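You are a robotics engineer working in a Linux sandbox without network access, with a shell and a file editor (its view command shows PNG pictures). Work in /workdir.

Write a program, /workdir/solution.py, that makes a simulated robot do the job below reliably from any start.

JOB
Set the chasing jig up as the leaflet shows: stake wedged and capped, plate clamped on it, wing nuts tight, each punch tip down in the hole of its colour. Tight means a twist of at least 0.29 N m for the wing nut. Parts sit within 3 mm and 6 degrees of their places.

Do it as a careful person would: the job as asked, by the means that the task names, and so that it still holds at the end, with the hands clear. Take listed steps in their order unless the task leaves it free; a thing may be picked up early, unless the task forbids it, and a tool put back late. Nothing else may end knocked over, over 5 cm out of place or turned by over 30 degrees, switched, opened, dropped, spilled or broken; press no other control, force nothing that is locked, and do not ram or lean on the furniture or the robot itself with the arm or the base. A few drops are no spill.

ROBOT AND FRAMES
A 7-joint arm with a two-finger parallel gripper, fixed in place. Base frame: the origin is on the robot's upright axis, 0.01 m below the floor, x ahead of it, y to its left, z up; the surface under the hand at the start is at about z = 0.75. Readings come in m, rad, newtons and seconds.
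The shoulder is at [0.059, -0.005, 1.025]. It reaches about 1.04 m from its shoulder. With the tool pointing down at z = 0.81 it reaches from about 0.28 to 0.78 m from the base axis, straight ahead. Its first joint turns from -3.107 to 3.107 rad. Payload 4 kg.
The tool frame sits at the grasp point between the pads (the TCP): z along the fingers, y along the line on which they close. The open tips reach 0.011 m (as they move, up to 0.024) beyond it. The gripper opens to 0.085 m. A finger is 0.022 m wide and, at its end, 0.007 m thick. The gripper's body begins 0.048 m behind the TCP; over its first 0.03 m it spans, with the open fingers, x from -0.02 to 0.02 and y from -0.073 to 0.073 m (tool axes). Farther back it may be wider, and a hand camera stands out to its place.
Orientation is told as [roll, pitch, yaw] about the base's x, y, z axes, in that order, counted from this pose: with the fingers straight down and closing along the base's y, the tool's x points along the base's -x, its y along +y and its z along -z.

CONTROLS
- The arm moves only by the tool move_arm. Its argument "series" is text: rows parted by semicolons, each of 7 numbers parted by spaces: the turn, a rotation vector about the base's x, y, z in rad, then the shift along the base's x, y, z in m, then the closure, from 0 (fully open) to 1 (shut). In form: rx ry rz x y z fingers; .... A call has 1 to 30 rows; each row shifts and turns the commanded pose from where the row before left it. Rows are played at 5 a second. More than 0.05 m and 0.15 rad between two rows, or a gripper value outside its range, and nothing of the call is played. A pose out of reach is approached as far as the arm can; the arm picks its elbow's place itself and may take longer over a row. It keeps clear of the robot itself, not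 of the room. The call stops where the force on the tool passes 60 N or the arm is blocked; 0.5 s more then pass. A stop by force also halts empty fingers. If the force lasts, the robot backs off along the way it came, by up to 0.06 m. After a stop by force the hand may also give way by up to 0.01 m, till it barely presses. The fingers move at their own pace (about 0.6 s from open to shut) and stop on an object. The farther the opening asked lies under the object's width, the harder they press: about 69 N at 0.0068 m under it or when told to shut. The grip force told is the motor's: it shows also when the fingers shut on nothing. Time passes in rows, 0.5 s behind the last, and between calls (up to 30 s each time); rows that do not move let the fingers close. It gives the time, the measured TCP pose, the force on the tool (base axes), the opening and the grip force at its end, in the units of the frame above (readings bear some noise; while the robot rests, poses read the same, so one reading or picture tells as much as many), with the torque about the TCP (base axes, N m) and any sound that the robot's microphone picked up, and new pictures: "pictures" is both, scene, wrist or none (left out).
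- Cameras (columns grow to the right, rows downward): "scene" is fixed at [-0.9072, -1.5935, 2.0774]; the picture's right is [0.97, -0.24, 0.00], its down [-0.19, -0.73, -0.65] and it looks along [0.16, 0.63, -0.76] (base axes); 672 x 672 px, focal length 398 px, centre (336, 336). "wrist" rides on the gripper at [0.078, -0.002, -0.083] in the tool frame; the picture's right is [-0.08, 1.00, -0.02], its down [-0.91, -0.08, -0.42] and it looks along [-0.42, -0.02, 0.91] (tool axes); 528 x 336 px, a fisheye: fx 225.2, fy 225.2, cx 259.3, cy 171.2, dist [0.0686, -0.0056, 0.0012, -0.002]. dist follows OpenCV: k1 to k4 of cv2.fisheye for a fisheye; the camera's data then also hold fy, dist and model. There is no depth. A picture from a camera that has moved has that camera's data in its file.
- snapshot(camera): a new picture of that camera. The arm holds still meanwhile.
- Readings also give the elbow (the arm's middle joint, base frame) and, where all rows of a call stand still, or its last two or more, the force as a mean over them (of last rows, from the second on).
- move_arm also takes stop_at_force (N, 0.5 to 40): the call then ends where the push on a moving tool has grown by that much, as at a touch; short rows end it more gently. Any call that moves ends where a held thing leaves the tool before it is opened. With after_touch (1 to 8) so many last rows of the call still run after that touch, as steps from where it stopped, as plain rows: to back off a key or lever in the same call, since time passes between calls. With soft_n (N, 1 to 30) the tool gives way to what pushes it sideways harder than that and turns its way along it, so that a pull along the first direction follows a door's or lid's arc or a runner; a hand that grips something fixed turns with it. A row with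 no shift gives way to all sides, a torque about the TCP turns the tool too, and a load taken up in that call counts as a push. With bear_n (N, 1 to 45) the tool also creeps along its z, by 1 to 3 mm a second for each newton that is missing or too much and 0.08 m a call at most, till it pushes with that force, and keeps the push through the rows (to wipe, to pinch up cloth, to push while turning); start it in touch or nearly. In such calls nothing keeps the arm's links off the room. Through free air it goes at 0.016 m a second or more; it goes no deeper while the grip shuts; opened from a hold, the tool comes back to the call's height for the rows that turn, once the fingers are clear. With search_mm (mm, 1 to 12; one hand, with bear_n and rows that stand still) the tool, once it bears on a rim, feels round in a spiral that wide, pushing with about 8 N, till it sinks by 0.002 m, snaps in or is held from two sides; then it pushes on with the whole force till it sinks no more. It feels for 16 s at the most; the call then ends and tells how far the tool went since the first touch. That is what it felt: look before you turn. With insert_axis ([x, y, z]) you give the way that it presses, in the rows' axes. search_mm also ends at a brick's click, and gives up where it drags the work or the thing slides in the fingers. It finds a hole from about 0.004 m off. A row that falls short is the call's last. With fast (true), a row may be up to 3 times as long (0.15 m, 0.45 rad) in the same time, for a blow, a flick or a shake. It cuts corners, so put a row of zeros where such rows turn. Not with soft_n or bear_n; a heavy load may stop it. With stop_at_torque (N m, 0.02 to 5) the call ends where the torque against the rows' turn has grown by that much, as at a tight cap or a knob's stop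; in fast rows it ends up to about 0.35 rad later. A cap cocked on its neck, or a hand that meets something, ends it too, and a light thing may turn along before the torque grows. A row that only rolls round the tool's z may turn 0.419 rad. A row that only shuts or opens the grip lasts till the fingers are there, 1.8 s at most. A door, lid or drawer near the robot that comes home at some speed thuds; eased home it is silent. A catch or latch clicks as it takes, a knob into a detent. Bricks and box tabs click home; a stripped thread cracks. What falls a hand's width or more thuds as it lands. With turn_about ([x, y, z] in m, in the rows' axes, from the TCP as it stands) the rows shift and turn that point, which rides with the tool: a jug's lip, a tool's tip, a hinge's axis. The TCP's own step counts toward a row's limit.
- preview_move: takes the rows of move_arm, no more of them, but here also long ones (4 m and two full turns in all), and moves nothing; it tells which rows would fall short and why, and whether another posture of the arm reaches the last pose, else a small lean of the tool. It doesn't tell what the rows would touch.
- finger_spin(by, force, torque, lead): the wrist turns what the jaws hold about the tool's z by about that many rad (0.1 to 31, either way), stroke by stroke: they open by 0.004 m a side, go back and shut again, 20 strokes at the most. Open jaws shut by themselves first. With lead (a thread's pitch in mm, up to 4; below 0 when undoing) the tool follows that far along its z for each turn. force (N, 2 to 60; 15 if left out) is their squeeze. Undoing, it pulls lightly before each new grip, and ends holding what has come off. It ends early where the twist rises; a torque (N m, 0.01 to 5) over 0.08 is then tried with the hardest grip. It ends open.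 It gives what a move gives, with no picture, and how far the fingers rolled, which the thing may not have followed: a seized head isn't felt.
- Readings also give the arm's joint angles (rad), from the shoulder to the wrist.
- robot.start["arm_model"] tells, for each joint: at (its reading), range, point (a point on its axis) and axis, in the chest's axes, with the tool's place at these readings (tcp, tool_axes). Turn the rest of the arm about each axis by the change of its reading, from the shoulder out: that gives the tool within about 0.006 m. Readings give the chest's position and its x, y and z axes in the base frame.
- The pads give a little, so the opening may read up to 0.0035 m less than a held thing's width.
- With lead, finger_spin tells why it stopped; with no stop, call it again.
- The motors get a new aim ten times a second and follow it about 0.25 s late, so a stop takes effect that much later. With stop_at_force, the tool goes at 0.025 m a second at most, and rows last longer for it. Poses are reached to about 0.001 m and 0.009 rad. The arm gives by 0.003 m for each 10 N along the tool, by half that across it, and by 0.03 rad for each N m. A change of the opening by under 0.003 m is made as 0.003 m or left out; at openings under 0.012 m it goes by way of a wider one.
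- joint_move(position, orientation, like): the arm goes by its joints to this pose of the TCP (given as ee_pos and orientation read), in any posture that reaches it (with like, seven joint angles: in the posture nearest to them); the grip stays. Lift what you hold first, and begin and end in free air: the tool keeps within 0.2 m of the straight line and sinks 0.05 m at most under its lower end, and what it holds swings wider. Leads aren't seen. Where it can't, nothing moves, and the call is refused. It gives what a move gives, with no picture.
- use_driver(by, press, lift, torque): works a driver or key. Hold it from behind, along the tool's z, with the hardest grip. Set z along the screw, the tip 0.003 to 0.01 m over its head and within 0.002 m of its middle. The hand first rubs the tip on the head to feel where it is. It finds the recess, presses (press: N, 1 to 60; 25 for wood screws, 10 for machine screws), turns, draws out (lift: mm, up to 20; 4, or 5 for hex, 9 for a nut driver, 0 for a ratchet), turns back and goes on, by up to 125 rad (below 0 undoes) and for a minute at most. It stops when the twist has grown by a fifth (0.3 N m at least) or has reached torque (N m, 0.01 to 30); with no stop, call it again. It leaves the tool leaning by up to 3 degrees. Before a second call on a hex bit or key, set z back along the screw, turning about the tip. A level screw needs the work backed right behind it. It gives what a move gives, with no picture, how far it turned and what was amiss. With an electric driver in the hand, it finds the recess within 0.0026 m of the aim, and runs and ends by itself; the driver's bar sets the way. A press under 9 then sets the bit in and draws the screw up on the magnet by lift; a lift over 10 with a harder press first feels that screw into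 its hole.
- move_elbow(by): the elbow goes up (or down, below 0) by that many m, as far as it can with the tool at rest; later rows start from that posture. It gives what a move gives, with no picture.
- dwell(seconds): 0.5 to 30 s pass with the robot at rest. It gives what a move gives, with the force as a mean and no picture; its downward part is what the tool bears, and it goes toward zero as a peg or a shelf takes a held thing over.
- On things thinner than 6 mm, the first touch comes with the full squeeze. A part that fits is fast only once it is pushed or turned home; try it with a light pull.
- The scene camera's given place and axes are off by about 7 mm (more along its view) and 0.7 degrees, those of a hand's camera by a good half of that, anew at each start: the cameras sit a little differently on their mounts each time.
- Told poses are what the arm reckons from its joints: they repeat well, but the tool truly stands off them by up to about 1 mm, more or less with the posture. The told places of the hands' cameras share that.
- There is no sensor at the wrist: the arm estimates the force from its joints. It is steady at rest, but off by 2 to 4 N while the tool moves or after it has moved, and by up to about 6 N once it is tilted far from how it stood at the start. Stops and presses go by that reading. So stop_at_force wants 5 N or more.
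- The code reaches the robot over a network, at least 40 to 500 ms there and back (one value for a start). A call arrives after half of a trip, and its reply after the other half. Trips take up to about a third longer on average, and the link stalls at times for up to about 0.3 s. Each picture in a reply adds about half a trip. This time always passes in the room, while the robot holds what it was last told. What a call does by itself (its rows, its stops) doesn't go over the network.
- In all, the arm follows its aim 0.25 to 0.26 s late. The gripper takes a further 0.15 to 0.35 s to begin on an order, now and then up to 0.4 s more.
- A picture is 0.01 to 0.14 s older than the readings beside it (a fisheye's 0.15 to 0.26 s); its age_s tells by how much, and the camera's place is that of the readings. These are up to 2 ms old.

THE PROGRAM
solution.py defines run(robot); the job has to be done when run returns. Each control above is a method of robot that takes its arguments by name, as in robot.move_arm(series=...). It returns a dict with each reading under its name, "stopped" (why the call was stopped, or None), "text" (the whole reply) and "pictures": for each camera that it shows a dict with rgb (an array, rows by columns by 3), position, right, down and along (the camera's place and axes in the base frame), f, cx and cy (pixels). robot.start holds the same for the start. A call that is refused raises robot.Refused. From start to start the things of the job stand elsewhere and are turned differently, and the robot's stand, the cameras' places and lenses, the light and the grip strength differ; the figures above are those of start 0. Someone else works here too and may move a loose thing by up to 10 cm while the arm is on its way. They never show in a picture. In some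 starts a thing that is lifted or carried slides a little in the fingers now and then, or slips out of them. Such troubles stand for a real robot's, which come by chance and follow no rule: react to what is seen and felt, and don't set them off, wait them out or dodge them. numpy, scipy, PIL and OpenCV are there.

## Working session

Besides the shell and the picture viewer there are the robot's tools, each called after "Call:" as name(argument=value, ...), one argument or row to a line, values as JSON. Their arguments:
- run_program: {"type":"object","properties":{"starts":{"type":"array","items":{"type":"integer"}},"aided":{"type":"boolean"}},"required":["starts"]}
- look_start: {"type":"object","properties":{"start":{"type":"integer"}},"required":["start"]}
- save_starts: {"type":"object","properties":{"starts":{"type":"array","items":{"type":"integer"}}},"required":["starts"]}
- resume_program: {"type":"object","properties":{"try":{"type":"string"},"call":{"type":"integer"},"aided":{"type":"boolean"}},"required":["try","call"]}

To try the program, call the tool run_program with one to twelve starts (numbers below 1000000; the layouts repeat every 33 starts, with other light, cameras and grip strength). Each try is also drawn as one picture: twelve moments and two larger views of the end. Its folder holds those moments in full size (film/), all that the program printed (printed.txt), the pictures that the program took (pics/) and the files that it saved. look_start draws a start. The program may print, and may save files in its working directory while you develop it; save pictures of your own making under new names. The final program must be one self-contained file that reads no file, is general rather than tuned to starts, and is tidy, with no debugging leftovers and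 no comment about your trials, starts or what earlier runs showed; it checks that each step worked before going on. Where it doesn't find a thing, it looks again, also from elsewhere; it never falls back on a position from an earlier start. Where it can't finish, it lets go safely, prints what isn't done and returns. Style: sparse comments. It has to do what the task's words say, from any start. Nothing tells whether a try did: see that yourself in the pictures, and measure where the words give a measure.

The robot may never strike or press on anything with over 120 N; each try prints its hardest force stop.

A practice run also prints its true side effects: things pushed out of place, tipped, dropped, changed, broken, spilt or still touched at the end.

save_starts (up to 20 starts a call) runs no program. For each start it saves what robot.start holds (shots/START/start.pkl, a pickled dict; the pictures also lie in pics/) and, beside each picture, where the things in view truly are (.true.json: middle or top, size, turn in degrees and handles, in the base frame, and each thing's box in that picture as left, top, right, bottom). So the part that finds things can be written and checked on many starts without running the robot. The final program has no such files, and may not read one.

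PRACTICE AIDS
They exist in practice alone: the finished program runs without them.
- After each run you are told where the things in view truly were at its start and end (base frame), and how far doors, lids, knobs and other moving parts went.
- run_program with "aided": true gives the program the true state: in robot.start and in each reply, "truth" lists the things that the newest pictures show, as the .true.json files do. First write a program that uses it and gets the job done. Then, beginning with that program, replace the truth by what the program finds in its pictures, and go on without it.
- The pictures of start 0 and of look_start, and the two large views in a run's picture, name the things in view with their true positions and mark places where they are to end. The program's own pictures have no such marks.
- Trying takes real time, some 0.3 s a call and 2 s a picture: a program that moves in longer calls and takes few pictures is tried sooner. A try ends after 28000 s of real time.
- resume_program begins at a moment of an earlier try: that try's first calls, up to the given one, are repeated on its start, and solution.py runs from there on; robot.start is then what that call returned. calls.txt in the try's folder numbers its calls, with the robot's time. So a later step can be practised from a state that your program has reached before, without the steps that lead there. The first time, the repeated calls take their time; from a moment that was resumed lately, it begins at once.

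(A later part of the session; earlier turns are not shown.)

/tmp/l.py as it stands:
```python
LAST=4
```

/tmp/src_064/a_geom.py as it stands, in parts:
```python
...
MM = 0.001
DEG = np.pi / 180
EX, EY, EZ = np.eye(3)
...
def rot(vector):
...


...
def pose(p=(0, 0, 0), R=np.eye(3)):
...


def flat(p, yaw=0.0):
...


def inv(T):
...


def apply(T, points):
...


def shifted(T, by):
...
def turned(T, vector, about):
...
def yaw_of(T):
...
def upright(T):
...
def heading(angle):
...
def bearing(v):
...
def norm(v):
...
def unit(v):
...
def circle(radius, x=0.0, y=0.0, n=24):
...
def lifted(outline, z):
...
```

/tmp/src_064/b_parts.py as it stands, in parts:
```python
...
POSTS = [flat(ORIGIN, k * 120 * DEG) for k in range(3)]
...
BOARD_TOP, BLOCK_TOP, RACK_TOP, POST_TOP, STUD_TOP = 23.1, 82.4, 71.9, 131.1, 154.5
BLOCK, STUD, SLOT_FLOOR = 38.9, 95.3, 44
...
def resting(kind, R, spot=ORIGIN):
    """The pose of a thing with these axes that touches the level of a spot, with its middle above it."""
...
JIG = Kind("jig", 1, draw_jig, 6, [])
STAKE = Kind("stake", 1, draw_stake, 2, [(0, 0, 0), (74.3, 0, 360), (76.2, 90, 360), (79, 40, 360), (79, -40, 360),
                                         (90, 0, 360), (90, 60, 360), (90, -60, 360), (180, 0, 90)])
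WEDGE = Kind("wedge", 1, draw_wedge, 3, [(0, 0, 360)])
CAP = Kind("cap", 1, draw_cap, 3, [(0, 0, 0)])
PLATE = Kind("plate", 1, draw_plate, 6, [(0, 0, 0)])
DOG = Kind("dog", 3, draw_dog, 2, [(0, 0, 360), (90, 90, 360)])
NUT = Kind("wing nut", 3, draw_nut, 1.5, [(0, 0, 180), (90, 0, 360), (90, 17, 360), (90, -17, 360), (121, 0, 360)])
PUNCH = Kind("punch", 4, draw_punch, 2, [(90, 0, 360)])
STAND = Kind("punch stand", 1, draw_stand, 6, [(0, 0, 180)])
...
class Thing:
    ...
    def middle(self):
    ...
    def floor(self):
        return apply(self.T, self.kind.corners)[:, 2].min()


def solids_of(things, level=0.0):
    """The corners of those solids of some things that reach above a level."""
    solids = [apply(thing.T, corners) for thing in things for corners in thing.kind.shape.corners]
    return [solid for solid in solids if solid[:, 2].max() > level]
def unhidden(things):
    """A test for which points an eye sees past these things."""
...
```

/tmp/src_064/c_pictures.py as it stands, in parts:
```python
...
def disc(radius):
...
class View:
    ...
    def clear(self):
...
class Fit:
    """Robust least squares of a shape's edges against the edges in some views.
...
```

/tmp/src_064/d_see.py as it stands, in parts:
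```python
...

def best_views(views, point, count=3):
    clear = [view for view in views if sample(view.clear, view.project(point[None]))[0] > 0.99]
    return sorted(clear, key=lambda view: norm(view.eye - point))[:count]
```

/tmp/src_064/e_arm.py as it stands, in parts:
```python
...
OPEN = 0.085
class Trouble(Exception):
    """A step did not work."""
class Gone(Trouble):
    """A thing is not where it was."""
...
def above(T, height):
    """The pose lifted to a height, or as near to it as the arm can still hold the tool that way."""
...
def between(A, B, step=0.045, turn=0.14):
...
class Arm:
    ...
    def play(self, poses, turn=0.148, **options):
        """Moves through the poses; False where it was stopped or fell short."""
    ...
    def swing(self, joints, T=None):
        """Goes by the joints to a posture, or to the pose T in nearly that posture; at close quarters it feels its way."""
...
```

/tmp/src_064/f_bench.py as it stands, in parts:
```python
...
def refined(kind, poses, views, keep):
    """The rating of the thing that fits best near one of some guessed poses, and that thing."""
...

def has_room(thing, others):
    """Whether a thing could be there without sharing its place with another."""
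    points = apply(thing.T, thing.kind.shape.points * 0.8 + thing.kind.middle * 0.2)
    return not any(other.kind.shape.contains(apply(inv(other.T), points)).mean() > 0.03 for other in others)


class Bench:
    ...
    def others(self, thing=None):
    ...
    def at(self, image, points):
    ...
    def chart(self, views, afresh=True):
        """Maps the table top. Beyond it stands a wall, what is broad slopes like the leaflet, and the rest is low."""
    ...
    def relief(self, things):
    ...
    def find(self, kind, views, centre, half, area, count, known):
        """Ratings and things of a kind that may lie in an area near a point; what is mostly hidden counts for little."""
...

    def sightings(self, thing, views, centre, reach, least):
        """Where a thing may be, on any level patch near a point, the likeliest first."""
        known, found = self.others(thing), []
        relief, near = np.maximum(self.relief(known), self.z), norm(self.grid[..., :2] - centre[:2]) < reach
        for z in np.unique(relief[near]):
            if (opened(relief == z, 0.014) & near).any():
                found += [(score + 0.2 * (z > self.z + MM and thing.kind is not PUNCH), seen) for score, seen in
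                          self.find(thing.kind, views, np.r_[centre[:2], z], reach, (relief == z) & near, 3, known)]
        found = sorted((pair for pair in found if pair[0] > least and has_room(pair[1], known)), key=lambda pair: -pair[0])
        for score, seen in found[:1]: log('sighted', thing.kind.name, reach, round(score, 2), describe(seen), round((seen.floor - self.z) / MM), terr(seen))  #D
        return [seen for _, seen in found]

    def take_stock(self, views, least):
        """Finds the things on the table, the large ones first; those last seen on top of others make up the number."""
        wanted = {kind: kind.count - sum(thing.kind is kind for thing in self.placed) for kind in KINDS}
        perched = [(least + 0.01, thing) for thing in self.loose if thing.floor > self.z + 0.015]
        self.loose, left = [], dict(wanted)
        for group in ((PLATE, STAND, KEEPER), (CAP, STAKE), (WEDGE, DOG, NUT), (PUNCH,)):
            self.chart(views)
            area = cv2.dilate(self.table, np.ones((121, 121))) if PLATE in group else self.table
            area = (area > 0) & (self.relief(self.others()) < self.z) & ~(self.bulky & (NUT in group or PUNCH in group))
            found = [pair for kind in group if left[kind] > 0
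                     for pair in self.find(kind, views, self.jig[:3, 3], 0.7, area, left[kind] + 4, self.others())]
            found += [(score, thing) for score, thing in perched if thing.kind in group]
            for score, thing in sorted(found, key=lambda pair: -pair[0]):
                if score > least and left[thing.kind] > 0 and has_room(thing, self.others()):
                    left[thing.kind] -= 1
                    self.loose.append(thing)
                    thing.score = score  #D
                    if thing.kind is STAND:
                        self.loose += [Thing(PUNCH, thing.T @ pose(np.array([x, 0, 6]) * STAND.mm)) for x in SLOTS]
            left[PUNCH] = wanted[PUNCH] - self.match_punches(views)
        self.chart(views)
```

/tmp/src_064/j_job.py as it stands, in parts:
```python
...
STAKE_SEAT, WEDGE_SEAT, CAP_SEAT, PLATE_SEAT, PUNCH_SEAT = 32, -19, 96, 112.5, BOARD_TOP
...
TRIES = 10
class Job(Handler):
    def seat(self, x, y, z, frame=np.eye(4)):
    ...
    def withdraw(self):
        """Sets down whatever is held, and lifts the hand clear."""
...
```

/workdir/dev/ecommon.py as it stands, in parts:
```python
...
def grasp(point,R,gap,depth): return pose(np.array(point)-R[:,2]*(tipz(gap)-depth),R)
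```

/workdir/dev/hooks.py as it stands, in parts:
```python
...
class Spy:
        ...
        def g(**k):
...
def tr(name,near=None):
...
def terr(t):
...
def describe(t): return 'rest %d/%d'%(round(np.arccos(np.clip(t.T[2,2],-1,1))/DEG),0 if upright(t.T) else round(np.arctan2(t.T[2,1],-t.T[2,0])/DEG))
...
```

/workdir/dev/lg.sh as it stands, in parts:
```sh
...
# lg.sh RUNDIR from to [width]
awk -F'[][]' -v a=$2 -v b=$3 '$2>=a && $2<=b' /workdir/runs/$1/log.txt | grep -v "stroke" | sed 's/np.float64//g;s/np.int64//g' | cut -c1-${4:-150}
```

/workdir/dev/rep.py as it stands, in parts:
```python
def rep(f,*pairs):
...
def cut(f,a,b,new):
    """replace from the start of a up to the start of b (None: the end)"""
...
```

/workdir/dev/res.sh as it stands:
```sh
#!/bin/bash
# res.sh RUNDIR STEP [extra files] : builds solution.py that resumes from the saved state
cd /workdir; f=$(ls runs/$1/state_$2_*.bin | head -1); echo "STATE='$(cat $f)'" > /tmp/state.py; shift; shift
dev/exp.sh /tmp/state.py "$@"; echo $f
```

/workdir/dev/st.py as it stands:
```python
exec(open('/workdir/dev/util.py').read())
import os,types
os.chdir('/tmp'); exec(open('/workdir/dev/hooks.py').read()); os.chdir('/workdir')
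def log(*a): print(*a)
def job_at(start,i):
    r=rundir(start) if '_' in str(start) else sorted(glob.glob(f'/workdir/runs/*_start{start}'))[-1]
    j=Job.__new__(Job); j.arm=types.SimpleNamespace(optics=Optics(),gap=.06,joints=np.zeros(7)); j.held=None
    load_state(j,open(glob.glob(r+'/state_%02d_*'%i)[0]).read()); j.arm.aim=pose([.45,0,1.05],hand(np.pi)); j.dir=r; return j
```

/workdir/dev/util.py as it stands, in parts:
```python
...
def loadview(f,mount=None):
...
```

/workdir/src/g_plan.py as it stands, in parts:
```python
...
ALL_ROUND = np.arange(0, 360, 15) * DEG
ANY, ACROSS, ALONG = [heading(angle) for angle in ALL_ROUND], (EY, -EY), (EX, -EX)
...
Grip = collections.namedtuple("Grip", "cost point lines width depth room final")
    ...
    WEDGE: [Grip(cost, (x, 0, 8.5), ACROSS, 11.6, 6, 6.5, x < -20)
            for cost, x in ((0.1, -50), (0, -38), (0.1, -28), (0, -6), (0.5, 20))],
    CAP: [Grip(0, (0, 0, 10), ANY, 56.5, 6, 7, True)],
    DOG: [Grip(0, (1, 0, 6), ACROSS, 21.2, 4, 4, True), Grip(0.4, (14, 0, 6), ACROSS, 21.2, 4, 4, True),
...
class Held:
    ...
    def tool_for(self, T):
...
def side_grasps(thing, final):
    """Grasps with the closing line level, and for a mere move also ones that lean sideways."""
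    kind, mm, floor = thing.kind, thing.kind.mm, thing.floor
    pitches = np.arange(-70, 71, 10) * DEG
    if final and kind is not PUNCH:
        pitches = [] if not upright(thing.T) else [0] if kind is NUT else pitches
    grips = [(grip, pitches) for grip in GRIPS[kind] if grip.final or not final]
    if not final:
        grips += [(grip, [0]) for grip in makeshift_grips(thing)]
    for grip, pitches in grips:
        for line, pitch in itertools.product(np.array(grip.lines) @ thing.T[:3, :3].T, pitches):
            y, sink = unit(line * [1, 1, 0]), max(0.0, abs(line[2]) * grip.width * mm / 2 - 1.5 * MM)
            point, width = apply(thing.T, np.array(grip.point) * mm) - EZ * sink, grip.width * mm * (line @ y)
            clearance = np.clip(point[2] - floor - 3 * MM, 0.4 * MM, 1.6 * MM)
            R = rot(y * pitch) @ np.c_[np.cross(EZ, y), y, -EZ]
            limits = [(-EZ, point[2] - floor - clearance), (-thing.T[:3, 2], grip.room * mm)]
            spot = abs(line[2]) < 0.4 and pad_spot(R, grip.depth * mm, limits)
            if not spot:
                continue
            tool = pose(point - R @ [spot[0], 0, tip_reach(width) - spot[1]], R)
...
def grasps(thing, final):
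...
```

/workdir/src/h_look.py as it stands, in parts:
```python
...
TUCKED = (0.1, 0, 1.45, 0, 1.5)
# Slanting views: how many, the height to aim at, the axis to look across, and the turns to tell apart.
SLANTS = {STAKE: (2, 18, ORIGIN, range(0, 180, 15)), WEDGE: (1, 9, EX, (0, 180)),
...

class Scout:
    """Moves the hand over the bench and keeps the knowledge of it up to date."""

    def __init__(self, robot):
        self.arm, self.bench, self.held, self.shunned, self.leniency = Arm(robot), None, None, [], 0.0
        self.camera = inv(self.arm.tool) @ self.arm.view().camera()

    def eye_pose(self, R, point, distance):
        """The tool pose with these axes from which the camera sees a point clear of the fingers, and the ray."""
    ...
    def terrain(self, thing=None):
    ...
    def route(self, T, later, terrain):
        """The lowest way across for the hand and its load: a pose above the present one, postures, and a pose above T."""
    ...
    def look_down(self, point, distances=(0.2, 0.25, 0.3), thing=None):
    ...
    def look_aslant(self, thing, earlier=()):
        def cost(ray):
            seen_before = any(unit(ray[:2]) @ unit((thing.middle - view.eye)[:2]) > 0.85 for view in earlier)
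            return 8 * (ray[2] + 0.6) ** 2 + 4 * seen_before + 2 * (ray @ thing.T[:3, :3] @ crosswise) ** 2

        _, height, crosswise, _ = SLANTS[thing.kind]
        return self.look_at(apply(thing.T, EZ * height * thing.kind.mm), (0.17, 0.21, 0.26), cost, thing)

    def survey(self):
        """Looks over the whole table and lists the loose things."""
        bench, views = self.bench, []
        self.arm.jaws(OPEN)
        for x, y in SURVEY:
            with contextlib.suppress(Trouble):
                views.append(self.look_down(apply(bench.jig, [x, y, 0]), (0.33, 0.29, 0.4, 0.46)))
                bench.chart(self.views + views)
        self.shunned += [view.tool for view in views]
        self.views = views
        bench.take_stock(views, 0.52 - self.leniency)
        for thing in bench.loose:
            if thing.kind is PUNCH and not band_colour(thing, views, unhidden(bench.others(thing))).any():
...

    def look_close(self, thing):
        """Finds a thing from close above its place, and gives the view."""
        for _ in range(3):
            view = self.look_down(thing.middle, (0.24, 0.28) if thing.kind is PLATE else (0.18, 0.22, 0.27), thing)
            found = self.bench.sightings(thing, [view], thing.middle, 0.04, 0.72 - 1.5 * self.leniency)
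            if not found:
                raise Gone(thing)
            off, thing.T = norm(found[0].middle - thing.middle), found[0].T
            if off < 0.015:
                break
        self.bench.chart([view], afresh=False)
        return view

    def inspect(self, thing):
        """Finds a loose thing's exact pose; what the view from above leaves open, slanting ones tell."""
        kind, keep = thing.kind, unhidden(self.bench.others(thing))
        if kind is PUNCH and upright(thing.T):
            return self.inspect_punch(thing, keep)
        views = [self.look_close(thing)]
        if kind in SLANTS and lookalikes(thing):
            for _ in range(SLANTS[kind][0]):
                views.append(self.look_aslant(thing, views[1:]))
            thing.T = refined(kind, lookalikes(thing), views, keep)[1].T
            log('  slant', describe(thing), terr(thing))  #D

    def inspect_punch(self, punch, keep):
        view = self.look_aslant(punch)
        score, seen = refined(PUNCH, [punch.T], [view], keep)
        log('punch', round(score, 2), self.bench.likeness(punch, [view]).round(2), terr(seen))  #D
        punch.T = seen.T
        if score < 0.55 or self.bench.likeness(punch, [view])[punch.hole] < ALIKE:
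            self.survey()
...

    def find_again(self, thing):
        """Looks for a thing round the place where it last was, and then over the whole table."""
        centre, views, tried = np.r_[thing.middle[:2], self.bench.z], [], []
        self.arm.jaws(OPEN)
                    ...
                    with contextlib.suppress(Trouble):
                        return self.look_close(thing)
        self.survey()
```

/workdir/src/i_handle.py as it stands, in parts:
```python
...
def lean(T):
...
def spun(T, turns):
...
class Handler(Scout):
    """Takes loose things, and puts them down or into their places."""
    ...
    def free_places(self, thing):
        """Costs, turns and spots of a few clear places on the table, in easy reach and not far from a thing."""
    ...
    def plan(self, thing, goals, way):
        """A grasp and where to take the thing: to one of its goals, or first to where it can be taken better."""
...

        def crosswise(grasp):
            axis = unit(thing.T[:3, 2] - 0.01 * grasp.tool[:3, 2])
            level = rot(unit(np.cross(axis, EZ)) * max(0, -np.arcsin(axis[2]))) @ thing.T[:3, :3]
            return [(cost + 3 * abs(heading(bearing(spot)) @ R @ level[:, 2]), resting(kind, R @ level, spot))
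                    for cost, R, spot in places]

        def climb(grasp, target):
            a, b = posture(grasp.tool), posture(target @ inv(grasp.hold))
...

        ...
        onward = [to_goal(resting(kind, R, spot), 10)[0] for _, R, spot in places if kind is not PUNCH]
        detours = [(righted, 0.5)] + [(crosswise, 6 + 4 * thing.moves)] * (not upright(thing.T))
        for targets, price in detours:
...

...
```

View /workdir/pics/m.png

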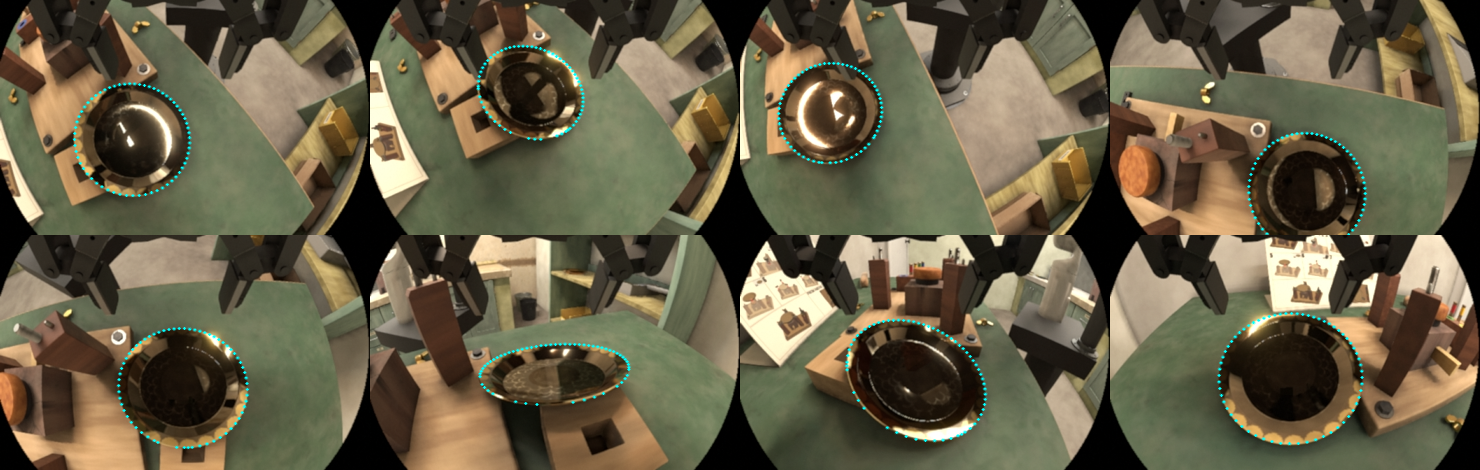

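```bash
cd /workdir && cp -r src dev/src_v66 && python3 - <<'EOF'
exec(open('dev/rep.py').read())
rep('b_parts.py','draw_wedge, 3, [(0, 0, 360)])','draw_wedge, 3, [(0, 0, 360), (90, 90, 360)])',
 '''(90, -17, 360), (121, 0, 360)])''','''(90, -17, 360),
                                          (121, 0, 360), (180, 0, 180)])''',
 '''        return apply(self.T, self.kind.corners)[:, 2].min()
''','''        return apply(self.T, self.kind.corners)[:, 2].min()

    @property
    def spot(self):
        return np.r_[self.middle[:2], self.floor]
''')
rep('d_see.py','''def best_views(''','''def settle_freely(kind, T, views, keep):
    def place(x):
        return shifted(turned(T, x[3:], apply(T, kind.middle)), x[:3])

    return Fit(kind.shape, views, place, np.zeros(6), [0.01] * 3 + [0.2] * 3, (14, 10, 7, 5, 3, 2), keep).T


def best_views(''')
rep('f_bench.py','''def has_room(''','''def propped(thing, views, keep):
    """The rating of the thing that fits best near a guessed one if it may tilt any way, and that thing."""
    kind, tilts = thing.kind, lifted(np.vstack([[0, 0], circle(0.15, n=4), circle(0.4, n=6)]), 0)
    starts = [resting(kind, rot(tilt) @ thing.T[:3, :3], thing.spot) for tilt in tilts]
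    return refined(kind, [settle_freely(kind, T, views, keep) for T in starts], views, keep)


def has_room(''',
'''    def sightings(self, thing, views, centre, reach, least):
        """Where a thing may be, on any level patch near a point, the likeliest first."""
''','''    def may_lean(self, thing, known):
        heights = cv2.dilate(np.maximum(self.clutter, self.relief(known)), disc(2))
        return self.at(heights, apply(thing.T, thing.kind.hull)).max() - 0.004 > thing.floor > self.z - 0.004

    def sightings(self, thing, views, centre, reach, least):
        """Where a thing may be near a point, the likeliest first: on any level patch or, given views enough, leaning."""
        def ranked():
            return sorted(((score + 0.2 * (seen.floor > self.z + 0.008 and thing.kind is not PUNCH), seen)
                           for score, seen in found), key=lambda pair: -pair[0])

''',
'''                found += [(score + 0.2 * (z > self.z + MM and thing.kind is not PUNCH), seen) for score, seen in
                          self.find(thing.kind, views, np.r_[centre[:2], z], reach, (relief == z) & near, 3, known)]
        found = sorted((pair for pair in found if pair[0] > least and has_room(pair[1], known)), key=lambda pair: -pair[0])
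''','''                found += self.find(thing.kind, views, np.r_[centre[:2], z], reach, (relief == z) & near, 3, known)
        for guess in [thing] + [seen for _, seen in ranked()[:4]]:
            if len(views) > 2 and self.may_lean(guess, known):
                score, seen = propped(guess, views, unhidden(known))
                log('  propped', round(score, 2), describe(seen), round((seen.floor - self.z) / MM), self.may_lean(seen, known), has_room(seen, known), terr(seen))  #D
                found += [(score - 0.12, seen)] * bool(self.may_lean(seen, known))
        found = [(score, seen) for score, seen in ranked() if score > least and has_room(seen, known)]
''',
'''the large ones first; those last seen on top of others make up the number."""''','''the large ones first; those seen before make up the number."""''',
'''        perched = [(least + 0.01, thing) for thing in self.loose if thing.floor > self.z + 0.015]
        self.loose, left = [], dict(wanted)
''','''        earlier, self.loose, left = self.loose, [], dict(wanted)
''',
'''[(score, thing) for score, thing in perched if thing.kind in group]''','''[(least + 0.001, thing) for thing in earlier if thing.kind in group]''')
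cut('h_look.py','# Slanting views:','class Scout','''# Slanting views: how many, the height to aim at, the thing's long axis, and how much it matters to look across that.
SLANTS = {STAKE: (2, 18, EZ, 0), WEDGE: (1, 9, EX, 2), CAP: (0, 8, EX, 0), PLATE: (0, 18, EX, 0),
          DOG: (0, 5, EX, 0), NUT: (1, 10, EY, 2), PUNCH: (0, 77, EZ, 0)}


def lookalikes(thing):
    """The poses that look much like a thing's own from above."""
    kind, axis = thing.kind, SLANTS[thing.kind][2]
    line = thing.T[:3, :3] @ axis
    if abs(line[2]) > 0.9:
        plumb = rot(np.cross(line, EZ) * np.sign(line[2])) @ thing.T[:3, :3]
        return [resting(kind, rot(EZ * turn) @ plumb, thing.spot) for turn in ALL_ROUND]
    return [flat(thing.spot, bearing(line) - bearing(rest[:3, :3] @ axis) + turn) @ rest
            for rest, _ in kind.rests for turn in ((0, np.pi) if kind is WEDGE else (0,))]


''')
rep('h_look.py','2 * (ray @ thing.T[:3, :3] @ crosswise) ** 2','across * (ray @ thing.T[:3, :3] @ axis) ** 2',
'_, height, crosswise, _ = SLANTS','_, height, axis, across = SLANTS',
'''    def survey(self):''','''    def look_round(self, thing, views, count):
        """Makes some views of a thing up to a number with slanting ones."""
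        while len(views) < count:
            views.append(self.look_aslant(thing, views[1:]))
        return views

    def survey(self):''')
cut('h_look.py','    def look_close(','    def inspect_punch(','''    def look_close(self, thing):
        """Finds a thing from close above its place, after a trouble also from the sides if it may lean; gives the views."""
        bench, least = self.bench, 0.72 - 1.5 * self.leniency
        for _ in range(3):
            views = [self.look_down(thing.middle, (0.24, 0.28) if thing.kind is PLATE else (0.18, 0.22, 0.27), thing)]
            found = bench.sightings(thing, views, thing.middle, 0.04, least)
            if self.leniency and bench.may_lean((found or [thing])[0], bench.others(thing)):
                found = bench.sightings(thing, self.look_round(thing, views, 3), thing.middle, 0.04, least) or found
            if not found:
                raise Gone(thing)
            off, thing.T = norm(found[0].middle - thing.middle), found[0].T
            if off < 0.015:
                break
        bench.chart(views[:1], afresh=False)
        return views

    def inspect(self, thing):
        """Finds a loose thing's exact pose; what the view from above leaves open, slanting ones tell."""
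        kind, keep = thing.kind, unhidden(self.bench.others(thing))
        if kind is PUNCH and upright(thing.T):
            return self.inspect_punch(thing, keep)
        on_end = kind is WEDGE and thing.T[2, 0] > 0.97
        views = self.look_round(thing, [], 3) if on_end else self.look_close(thing)
        if SLANTS[kind][0]:
            self.look_round(thing, views, 1 + SLANTS[kind][0])
            log('  alike', [(describe(t), round(s, 2)) for s, t in sorted((refined(kind, [T], views, keep) for T in lookalikes(thing)), key=lambda p: -p[0])[:3]] if kind is not STAKE else '')  #D
            thing.T = refined(kind, [thing.T] + lookalikes(thing), views, keep)[1].T
            log('  slant', describe(thing), terr(thing))  #D

''')
rep('h_look.py','''        centre, views, tried = np.r_[thing.middle[:2], self.bench.z], [], []''','''        last, centre, views, tried = thing.T, np.r_[thing.middle[:2], self.bench.z], [], []''',
'''                        return self.look_close(thing)
        self.survey()''','''                        return self.look_close(thing)
                    thing.T = last
        self.survey()''')
rep('g_plan.py','''            for cost, x in ((0.1, -50), (0, -38), (0.1, -28), (0, -6), (0.5, 20))],
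''','''            for cost, x in ((0.1, -50), (0, -38), (0.1, -28), (0, -6), (0.5, 20), (0.7, 40))]
    + [Grip(0, (x, 0, height / 2), (EZ, -EZ), height, 6, 6, False) for x, height in ((45, 11), (25, 12.6))],
''',
'''pitches = [] if not upright(thing.T) else''','''pitches = [] if thing.T[2, 2] < 0.999 else''',
'''        for line, pitch in itertools.product(np.array(grip.lines) @ thing.T[:3, :3].T, pitches):
''','''        lines = np.array(grip.lines) @ thing.T[:3, :3].T
        if grip.lines is ANY and abs(thing.T[2, 2]) < 0.9:
            lines = np.outer((1, -1), unit(np.cross(EZ, thing.T[:3, 2])))
        for line, pitch in itertools.product(lines, pitches):
''')
rep('i_handle.py','''        def crosswise(grasp):
            axis = unit(thing.T[:3, 2] - 0.01 * grasp.tool[:3, 2])
            level = rot(unit(np.cross(axis, EZ)) * max(0, -np.arcsin(axis[2]))) @ thing.T[:3, :3]
            return [(cost + 3 * abs(heading(bearing(spot)) @ R @ level[:, 2]), resting(kind, R @ level, spot))
''','''        def crosswise(grasp):
            """Halfway to upright: on its side across the line of reach, and the wedge on its butt."""
            axis, drop = unit(thing.T[:3, 2] - 0.01 * grasp.tool[:3, 2]), 0.009 * (kind is NUT and thing.T[2, 2] < -0.9)
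            level = rot(unit(np.cross(axis, EZ)) * max(0, -np.arcsin(axis[2]))) @ thing.T[:3, :3]
            level = rot(-EY * np.pi / 2) if kind is WEDGE else level
            return [(cost + 3 * abs(heading(bearing(spot)) @ R @ level[:, 2]), resting(kind, R @ level, spot + EZ * drop))
''')
EOF
cat > dev/inject.py <<'EOF'

# practice only: lets go of parts on their way, to exercise the recovery
_carry=Handler.carry; _attempt=Job.attempt; _inj=dict(todo=False,rng=None,skip=()); TRIES=7
DROP=(STAKE,WEDGE,CAP,PLATE,DOG,NUT,PUNCH)
def _drop_carry(self,*targets):
    arm,th=self.arm,self.held.thing
    rng=_inj['rng']=_inj['rng'] or np.random.default_rng(int(JIG.mm*1e9)%9973)
    T=self.held.tool_for(targets[0]); final=norm(T[:2,3]-self.bench.jig[:2,3])<0.22 and T[2,3]>self.bench.z+0.06
    if _inj['todo'] and th.kind in DROP and (final or rng.random()<.6):
        A,stops,B=self.route(T,[self.held.tool_for(x) for x in targets[1:]],self.terrain(th))
        if stops:
            _inj['todo']=False; u=rng.random(); way=unit((T-A)[:3,3]*[1,1,0])*0.01
            if u<.3: P=between(arm.aim,A,.005); arm.line(P[int(np.sqrt(u/.3)*(len(P)-1))]); way=way*0
            else:
                arm.line(A); Q=np.array([arm.joints]+list(stops)); f=((u-.3)/.7)**1.5*.85*len(stops)
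                for q in list(Q[1:int(f)+1])+[Q[int(f)]+(f%1)*(Q[int(f)+1]-Q[int(f)])]: arm.swing(q)
            c=arm.closure; S=arm.aim; w=S[:3,:3]@rng.normal(0,[.02,.04,.02]); arm.closure=max(0,1-(arm.gap+(.03 if th.kind is PLATE else .012))/OPEN)
            arm.play([shifted(turned(S,w*k,S[:3,3]),(way+EZ*.003)*k) for k in (1,2,3,4)]); arm.play([arm.aim]*2); arm.closure=c; arm.play([arm.aim])
            log('INJECT',th.kind.name,round(u,2)); raise Trouble('injected')
    _carry(self,*targets)
def _go_on(self,step):
    name=getattr(step,'func',step).__name__
    if name in _inj['skip']+('tighten_nut','review'): return
    _inj['todo']=True
    try: _attempt(self,step)
    except Trouble as e:
        key={'stake':'steel','feed_wedge':'wedge','drive_wedge':'wedge','lay_plate':'plate','centre_plate':'plate','start_nut':'nut','punch':'banded'}.get(name,name)
        self.withdraw(); self.arm.robot.snapshot(camera='scene')
        log('FAILED',name,e,[(apply(inv(self.bench.jig),c).round(3).tolist(),t) for c,_,t,_ in tr(key)])
        order=['stake','feed_wedge','drive_wedge','cap','lay_plate','centre_plate']
        _inj['skip']+=('drive_wedge',) if 'wedge' in name else tuple(order) if name in order else (name,)+('start_nut',)*(name=='dog') if name!='punch' else ()
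Handler.carry=_drop_carry; Job.attempt=_go_on
EOF
cat > /tmp/a.py <<'EOF'
exec(open('/workdir/dev/st.py').read())
for run,i,kind,ns in (('71_3066',3,WEDGE,(66,68)),('74_3065',15,NUT,(48,50)),('72_3067',6,PLATE,(61,65,69))):
    j=job_at(run,i); b=j.bench; V=[loadview(j.dir+'/v%04d.pkl'%n) for n in ns]; j.shunned=[]
    if kind is PLATE: b.loose=[t for t in b.loose if t.kind is not PLATE]+[Thing(PLATE,pose([0.2,0.54,b.z]))]
    th=[t for t in b.loose if t.kind is kind][0]; print(describe(th),th.middle)
    th.T=b.sightings(th,V if kind is PLATE else V[:1],th.middle,0.04,0.7)[0].T; keep=unhidden(b.others(th)); b.chart(V[:1],False)
    if kind is not PLATE:
        print([(describe(t),round(s,2)) for s,t in (refined(kind,[T],V,keep) for T in lookalikes(th))]); th.T=refined(kind,lookalikes(th),V,keep)[1].T
    goals,way={WEDGE:([j.seat(-34,0,45)],b.jig[:3,0]),PLATE:(spun(j.seat(0,0,PLATE_SEAT),ALL_ROUND),-EZ),NUT:(spun(j.seat(STUD,0,STUD_TOP-3,POSTS[2]),ALL_ROUND),-EZ)}[kind]
    for k in range(4):
        t0=time.time(); m=j.plan(th,goals,way)
        if not m: print('none'); break
        print(round(time.time()-t0),'s lean',round(lean(m[0].tool)/DEG),round(lean(m[1]@inv(m[0].hold))/DEG),inv(m[0].hold)[:3,3],m[2])
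        if m[2]: break
        th.T=resting(kind,m[1][:3,:3],np.r_[apply(m[1],kind.middle)[:2],b.z]); th.moves+=1
        if th.T[2,2]>.8: th.T=resting(kind,rot(EZ*yaw_of(th.T)),th.spot)
EOF
python3 /tmp/a.py 2>&1 | sed 's/np.float64//g'
```

```text
rest 0/0 [-0.0078  0.6904  0.7493]
sighted wedge 0.04 1.25 rest 90/90 0 
[('rest 0/0', (0.78)), ('rest 0/0', (0.86)), ('rest 90/90', (1.28)), ('rest 90/90', (0.68))]
plan wedge inf
  detour crosswise 13.03
2 s lean 0 90 [0.0431 0.0207 0.0053] False
plan wedge inf
  detour crosswise 3.32
3 s lean 10 10 [0.0424 0.0033 0.006 ] False
plan wedge inf
  detour righted 5.37
3 s lean 60 30 [-0.0014  0.      0.0286] False
plan wedge 0.67
0 s lean 0 0 [-0.0479  0.      0.0269] True
rest 0/0 [ 0.21   -0.5456  0.7475]
sighted wing nut 0.04 1.07 rest 180/0 0 
[('rest 0/0', (0.66)), ('rest 90/0', (0.26)), ('rest 90/17', (0.28)), ('rest 90/-17', (0.13)), ('rest 121/0', (0.28)), ('rest 180/0', (1.0))]
plan wing nut inf
  detour crosswise 0.18
1 s lean 0 0 [-0.     -0.     -0.0039] False
plan wing nut inf
  detour crosswise 4.49
2 s lean 40 50 [-0.0064  0.     -0.0049] False
plan wing nut inf
  detour righted 2.81
1 s lean 20 55 [-0.019  -0.      0.0198] False
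plan wing nut 0.02
0 s lean 0 0 [0.    0.    0.031] True
rest 0/0 [0.2    0.54   0.7468]
  propped 1.05 rest 21/0 3 True True 
  propped 1.04 rest 21/0 3 True True 
sighted plate 0.04 0.93 rest 21/0 3 
plan plate 3.58
0 s lean 35 70 [ 0.0939 -0.0252  0.0233] True
```

```bash
cd /workdir && python3 - <<'EOF'
exec(open('dev/rep.py').read())
cut('i_handle.py','        def crosswise(','        def climb(','''        def crosswise(axes, top, drop=0.0):
            """Poses in which the end that is to come up next points across the line of reach."""
            return [(cost + 3 * abs(heading(bearing(spot)) @ R @ axes @ top), resting(kind, R @ axes, spot + EZ * drop))
                    for cost, R, spot in places]

        def stood(_):
            return crosswise(rot(-EY * np.pi / 2), EZ) if kind is WEDGE else []

        def laid(grasp):
            axis = unit(thing.T[:3, 2] - grasp.tool[:3, :3] @ [0.001, 0, 0.01])
            level = rot(unit(np.cross(axis, EZ)) * max(0, -np.arcsin(axis[2]))) @ thing.T[:3, :3]
            return crosswise(level, EX if kind is WEDGE else EZ, 0.009 * (kind is NUT and axis[2] < -0.9))

''')
rep('i_handle.py','''[(crosswise, 6 + 4 * thing.moves)] * (not upright(thing.T))''','''[(halfway, 6 + 4 * thing.moves) for halfway in (stood, laid) if not upright(thing.T)]''')
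EOF
python3 /tmp/a.py 2>&1 | sed 's/np.float64//g'; ls runs/071_start3066/state* runs/072_start3067/state* runs/074_start3065/state*; tail -2 runs/071_start3066/calls.txt; echo "LAST=5" > /tmp/l.py; dev/res.sh 071_start3066 03 /tmp/l.py
```

```text
rest 0/0 [-0.0078  0.6904  0.7493]
sighted wedge 0.04 1.25 rest 90/90 0 
[('rest 0/0', (0.78)), ('rest 0/0', (0.86)), ('rest 90/90', (1.28)), ('rest 90/90', (0.68))]
plan wedge inf
  detour stood 13.03
  detour laid 3.26
2 s lean 0 0 [0.024  0.0207 0.006 ] False
plan wedge inf
  detour stood 6.73
2 s lean 30 60 [0.0279 0.0229 0.006 ] False
plan wedge inf
  detour stood 3.18
3 s lean 10 10 [0.0424 0.0033 0.006 ] False
plan wedge inf
  detour righted 5.37
3 s lean 60 30 [-0.0014  0.      0.0286] False
rest 0/0 [ 0.21   -0.5456  0.7475]
sighted wing nut 0.04 1.07 rest 180/0 0 
[('rest 0/0', (0.66)), ('rest 90/0', (0.26)), ('rest 90/17', (0.28)), ('rest 90/-17', (0.13)), ('rest 121/0', (0.28)), ('rest 180/0', (1.0))]
plan wing nut inf
  detour laid 4.94
1 s lean 40 50 [-0.0064  0.     -0.0049] False
plan wing nut inf
  detour righted 2.79
1 s lean 20 55 [-0.019  -0.      0.0198] False
plan wing nut 0.02
0 s lean 0 0 [0.    0.    0.031] True
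rest 0/0 [0.2    0.54   0.7468]
  propped 1.05 rest 21/0 3 True True 
  propped 1.04 rest 21/0 3 True True 
sighted plate 0.04 0.93 rest 21/0 3 
plan plate 3.58
0 s lean 35 70 [ 0.0939 -0.0252  0.0233] True
runs/071_start3066/state_03_54.bin
runs/072_start3067/state_06_49.bin
runs/074_start3065/state_15_37.bin
158 402.7 s joint_move
159 403.6 s move_arm
runs/071_start3066/state_03_54.bin
```

```bash
cd /workdir && cat > /tmp/b.py <<'EOF'
exec(open('/workdir/dev/st.py').read())
j=job_at('71_3066',3); b=j.bench; j.shunned=[]; th=[t for t in b.loose if t.kind is WEDGE][0]; out=[]
def log(*a): out.append(a)
goals,way=[j.seat(-34,0,45)],b.jig[:3,0]
spots={tuple(s.round(3)):c for c,R,s in j.free_places(th)}; print({(round(norm(np.array(s[:2])),2),round(bearing(s)/DEG)):round(c,1) for s,c in spots.items()})
for s in list(spots)[:2]:
  for yaw in range(0,360,30):
    th.T=resting(WEDGE,rot(EZ*(bearing(s)+yaw*DEG))@rot(-EY*np.pi/2),np.array(s)); th.moves=3; out.clear(); m=j.plan(th,goals,way); ter=j.terrain(th)
    G=[(round(np.arctan2(-g.tool[:3,2]@th.T[:3,2],-g.tool[2,2])/DEG),round(g.cost+ter.cost(g.tool,g.opening),1)) for g in grasps(th,False) if abs(g.hold[1,1])>.99]
    print(yaw,[o[1:] for o in out[1:]],{p:min(c for q,c in G if q==p) for p in sorted({p for p,_ in G}) if p>10})
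EOF
python3 /tmp/b.py 2>&1 | sed 's/np.float64//g'
```

```text
{((0.64), 100): (0.9), ((0.64), 75): (1.6), ((0.48), 91): (1.8), ((0.48), 26): (2.0)}
0 [('righted', (9.82))] {20: (0.9), 30: (1.4), 40: (2.4), 50: (inf), 60: (inf), 70: (inf)}
30 [('righted', (7.15))] {20: (0.8), 30: (1.8), 40: (1.8), 50: (2.6), 60: (4.5), 70: (5.9)}
60 [('righted', (5.29))] {20: (0.7), 30: (0.8), 40: (1.1), 50: (1.3), 60: (1.6), 70: (2.4)}
90 [('righted', (5.53))] {20: (0.7), 30: (0.9), 40: (1.1), 50: (1.3), 60: (1.7), 70: (2.6)}
120 [('righted', (11.94))] {20: (1.4), 30: (3.2), 40: (inf), 50: (inf), 60: (inf), 70: (inf)}
150 [('stood', (3.22))] {20: (3.8), 30: (inf), 40: (inf), 50: (inf), 60: (inf), 70: (inf)}
180 [('stood', (3.38))] {20: (inf), 30: (inf), 40: (inf), 50: (inf), 60: (inf), 70: (inf)}
210 [('stood', (3.33))] {20: (inf), 30: (inf), 40: (inf), 50: (inf), 60: (inf), 70: (inf)}
240 [('stood', (2.89))] {20: (4.7), 30: (inf), 40: (inf), 50: (inf), 60: (inf), 70: (inf)}
270 [('righted', (13.21))] {20: (2.0), 30: (4.6), 40: (inf), 50: (inf), 60: (inf), 70: (inf)}
300 [('righted', (9.21))] {20: (1.6), 30: (2.1), 40: (2.8), 50: (3.7), 60: (6.3), 70: (inf)}
330 [('righted', (7.87))] {20: (1.2), 30: (1.6), 40: (2.1), 50: (2.8), 60: (3.8), 70: (6.8)}
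0 [('righted', (10.21))] {20: (0.8), 30: (1.8), 40: (3.3), 50: (inf), 60: (inf), 70: (inf)}
30 [('righted', (7.75))] {20: (0.6), 30: (1.0), 40: (1.9), 50: (3.2), 60: (5.5), 70: (inf)}
60 [('righted', (6.22))] {20: (0.5), 30: (0.8), 40: (1.0), 50: (2.0), 60: (4.9), 70: (inf)}
90 [('righted', (6.32))] {20: (0.5), 30: (0.8), 40: (1.0), 50: (1.8), 60: (2.6), 70: (5.3)}
120 [('righted', (8.91))] {20: (0.6), 30: (1.3), 40: (3.5), 50: (inf), 60: (inf), 70: (inf)}
150 [('stood', (2.73))] {20: (3.0), 30: (inf), 40: (inf), 50: (inf), 60: (inf), 70: (inf)}
180 [('stood', (2.86))] {20: (inf), 30: (inf), 40: (inf), 50: (inf), 60: (inf), 70: (inf)}
210 [('stood', (2.72))] {20: (3.9), 30: (inf), 40: (inf), 50: (inf), 60: (inf), 70: (inf)}
240 [('righted', (11.55))] {20: (0.9), 30: (3.4), 40: (inf), 50: (inf), 60: (inf), 70: (inf)}
270 [('righted', (7.1))] {20: (0.6), 30: (1.0), 40: (1.4), 50: (2.0), 60: (3.1), 70: (5.5)}
300 [('righted', (6.49))] {20: (0.6), 30: (0.9), 40: (1.3), 50: (1.7), 60: (2.1), 70: (2.6)}
330 [('righted', (6.39))] {20: (0.5), 30: (0.9), 40: (1.2), 50: (1.8), 60: (2.9), 70: (4.1)}
```

```bash
cd /workdir && ls && ls dev src && wc -l src/*.py && cat dev/res.sh dev/exp.sh dev/final.sh && cat /tmp/l.py && ls -d */ | head -30
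```

```text
__pycache__
dev
pics
runs
shots
solution.py
src
start0
tab.py
dev:
R0.pkl
R1.pkl
again.py
base0.py
bench_0.pkl
bench_11.pkl
bench_13.pkl
bench_16.pkl
bench_18.pkl
bench_19.pkl
bench_2.pkl
bench_21.pkl
bench_24.pkl
bench_26.pkl
bench_27.pkl
bench_6.pkl
bench_7.pkl
bench_8.pkl
cases.py
d.sh
drops.py
e1.py
e10.py
e11.py
e12.py
e13.py
e14.py
e2.py
e3.py
e4.py
e5.py
e6.py
e7.py
e8.py
e9.py
easel.py
ecommon.py
ends.py
exp.sh
final.sh
final_066.py
fitjig.py
fitjig2.py
fitjig3.py
fitparts.py
hooks.py
hts.py
inject.py
j4.pkl
lands.py
leaffit.py
lg.sh
lowc.py
lowp.py
mock.py
mont.py
monte.py
monte2.py
moved.py
o.py
o2.py
ov.py
param.py
plantest.py
pp.py
rep.py
res.sh
show.py
src_v0
src_v66
st.py
stock.py
sum.sh
tab2.py
tilts.py
tq.py
tr.sh
tri.py
util.py

src:
a_geom.py
b_parts.py
c_pictures.py
d_see.py
e_arm.py
f_bench.py
g_plan.py
h_look.py
i_handle.py
j_job.py
   196 src/a_geom.py
   154 src/b_parts.py
   216 src/c_pictures.py
   119 src/d_see.py
   211 src/e_arm.py
   187 src/f_bench.py
   197 src/g_plan.py
   211 src/h_look.py
   281 src/i_handle.py
   270 src/j_job.py
  2042 total
#!/bin/bash
# res.sh RUNDIR STEP [extra files] : builds solution.py that resumes from the saved state
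cd /workdir; f=$(ls runs/$1/state_$2_*.bin | head -1); echo "STATE='$(cat $f)'" > /tmp/state.py; shift; shift
dev/exp.sh /tmp/state.py "$@"; echo $f
#!/bin/bash
# builds solution.py = library + dev hooks + experiment file(s)
cd /workdir; cat src/[a-y]_*.py dev/hooks.py "$@" > solution.py; python3 -m py_compile solution.py
#!/bin/bash
# builds the clean solution.py
cd /workdir; cat src/[a-y]_*.py | grep -v '#D$' > solution.py; python3 -m py_compile solution.py; wc -l solution.py
LAST=5
__pycache__/
dev/
pics/
runs/
shots/
src/
start0/
```

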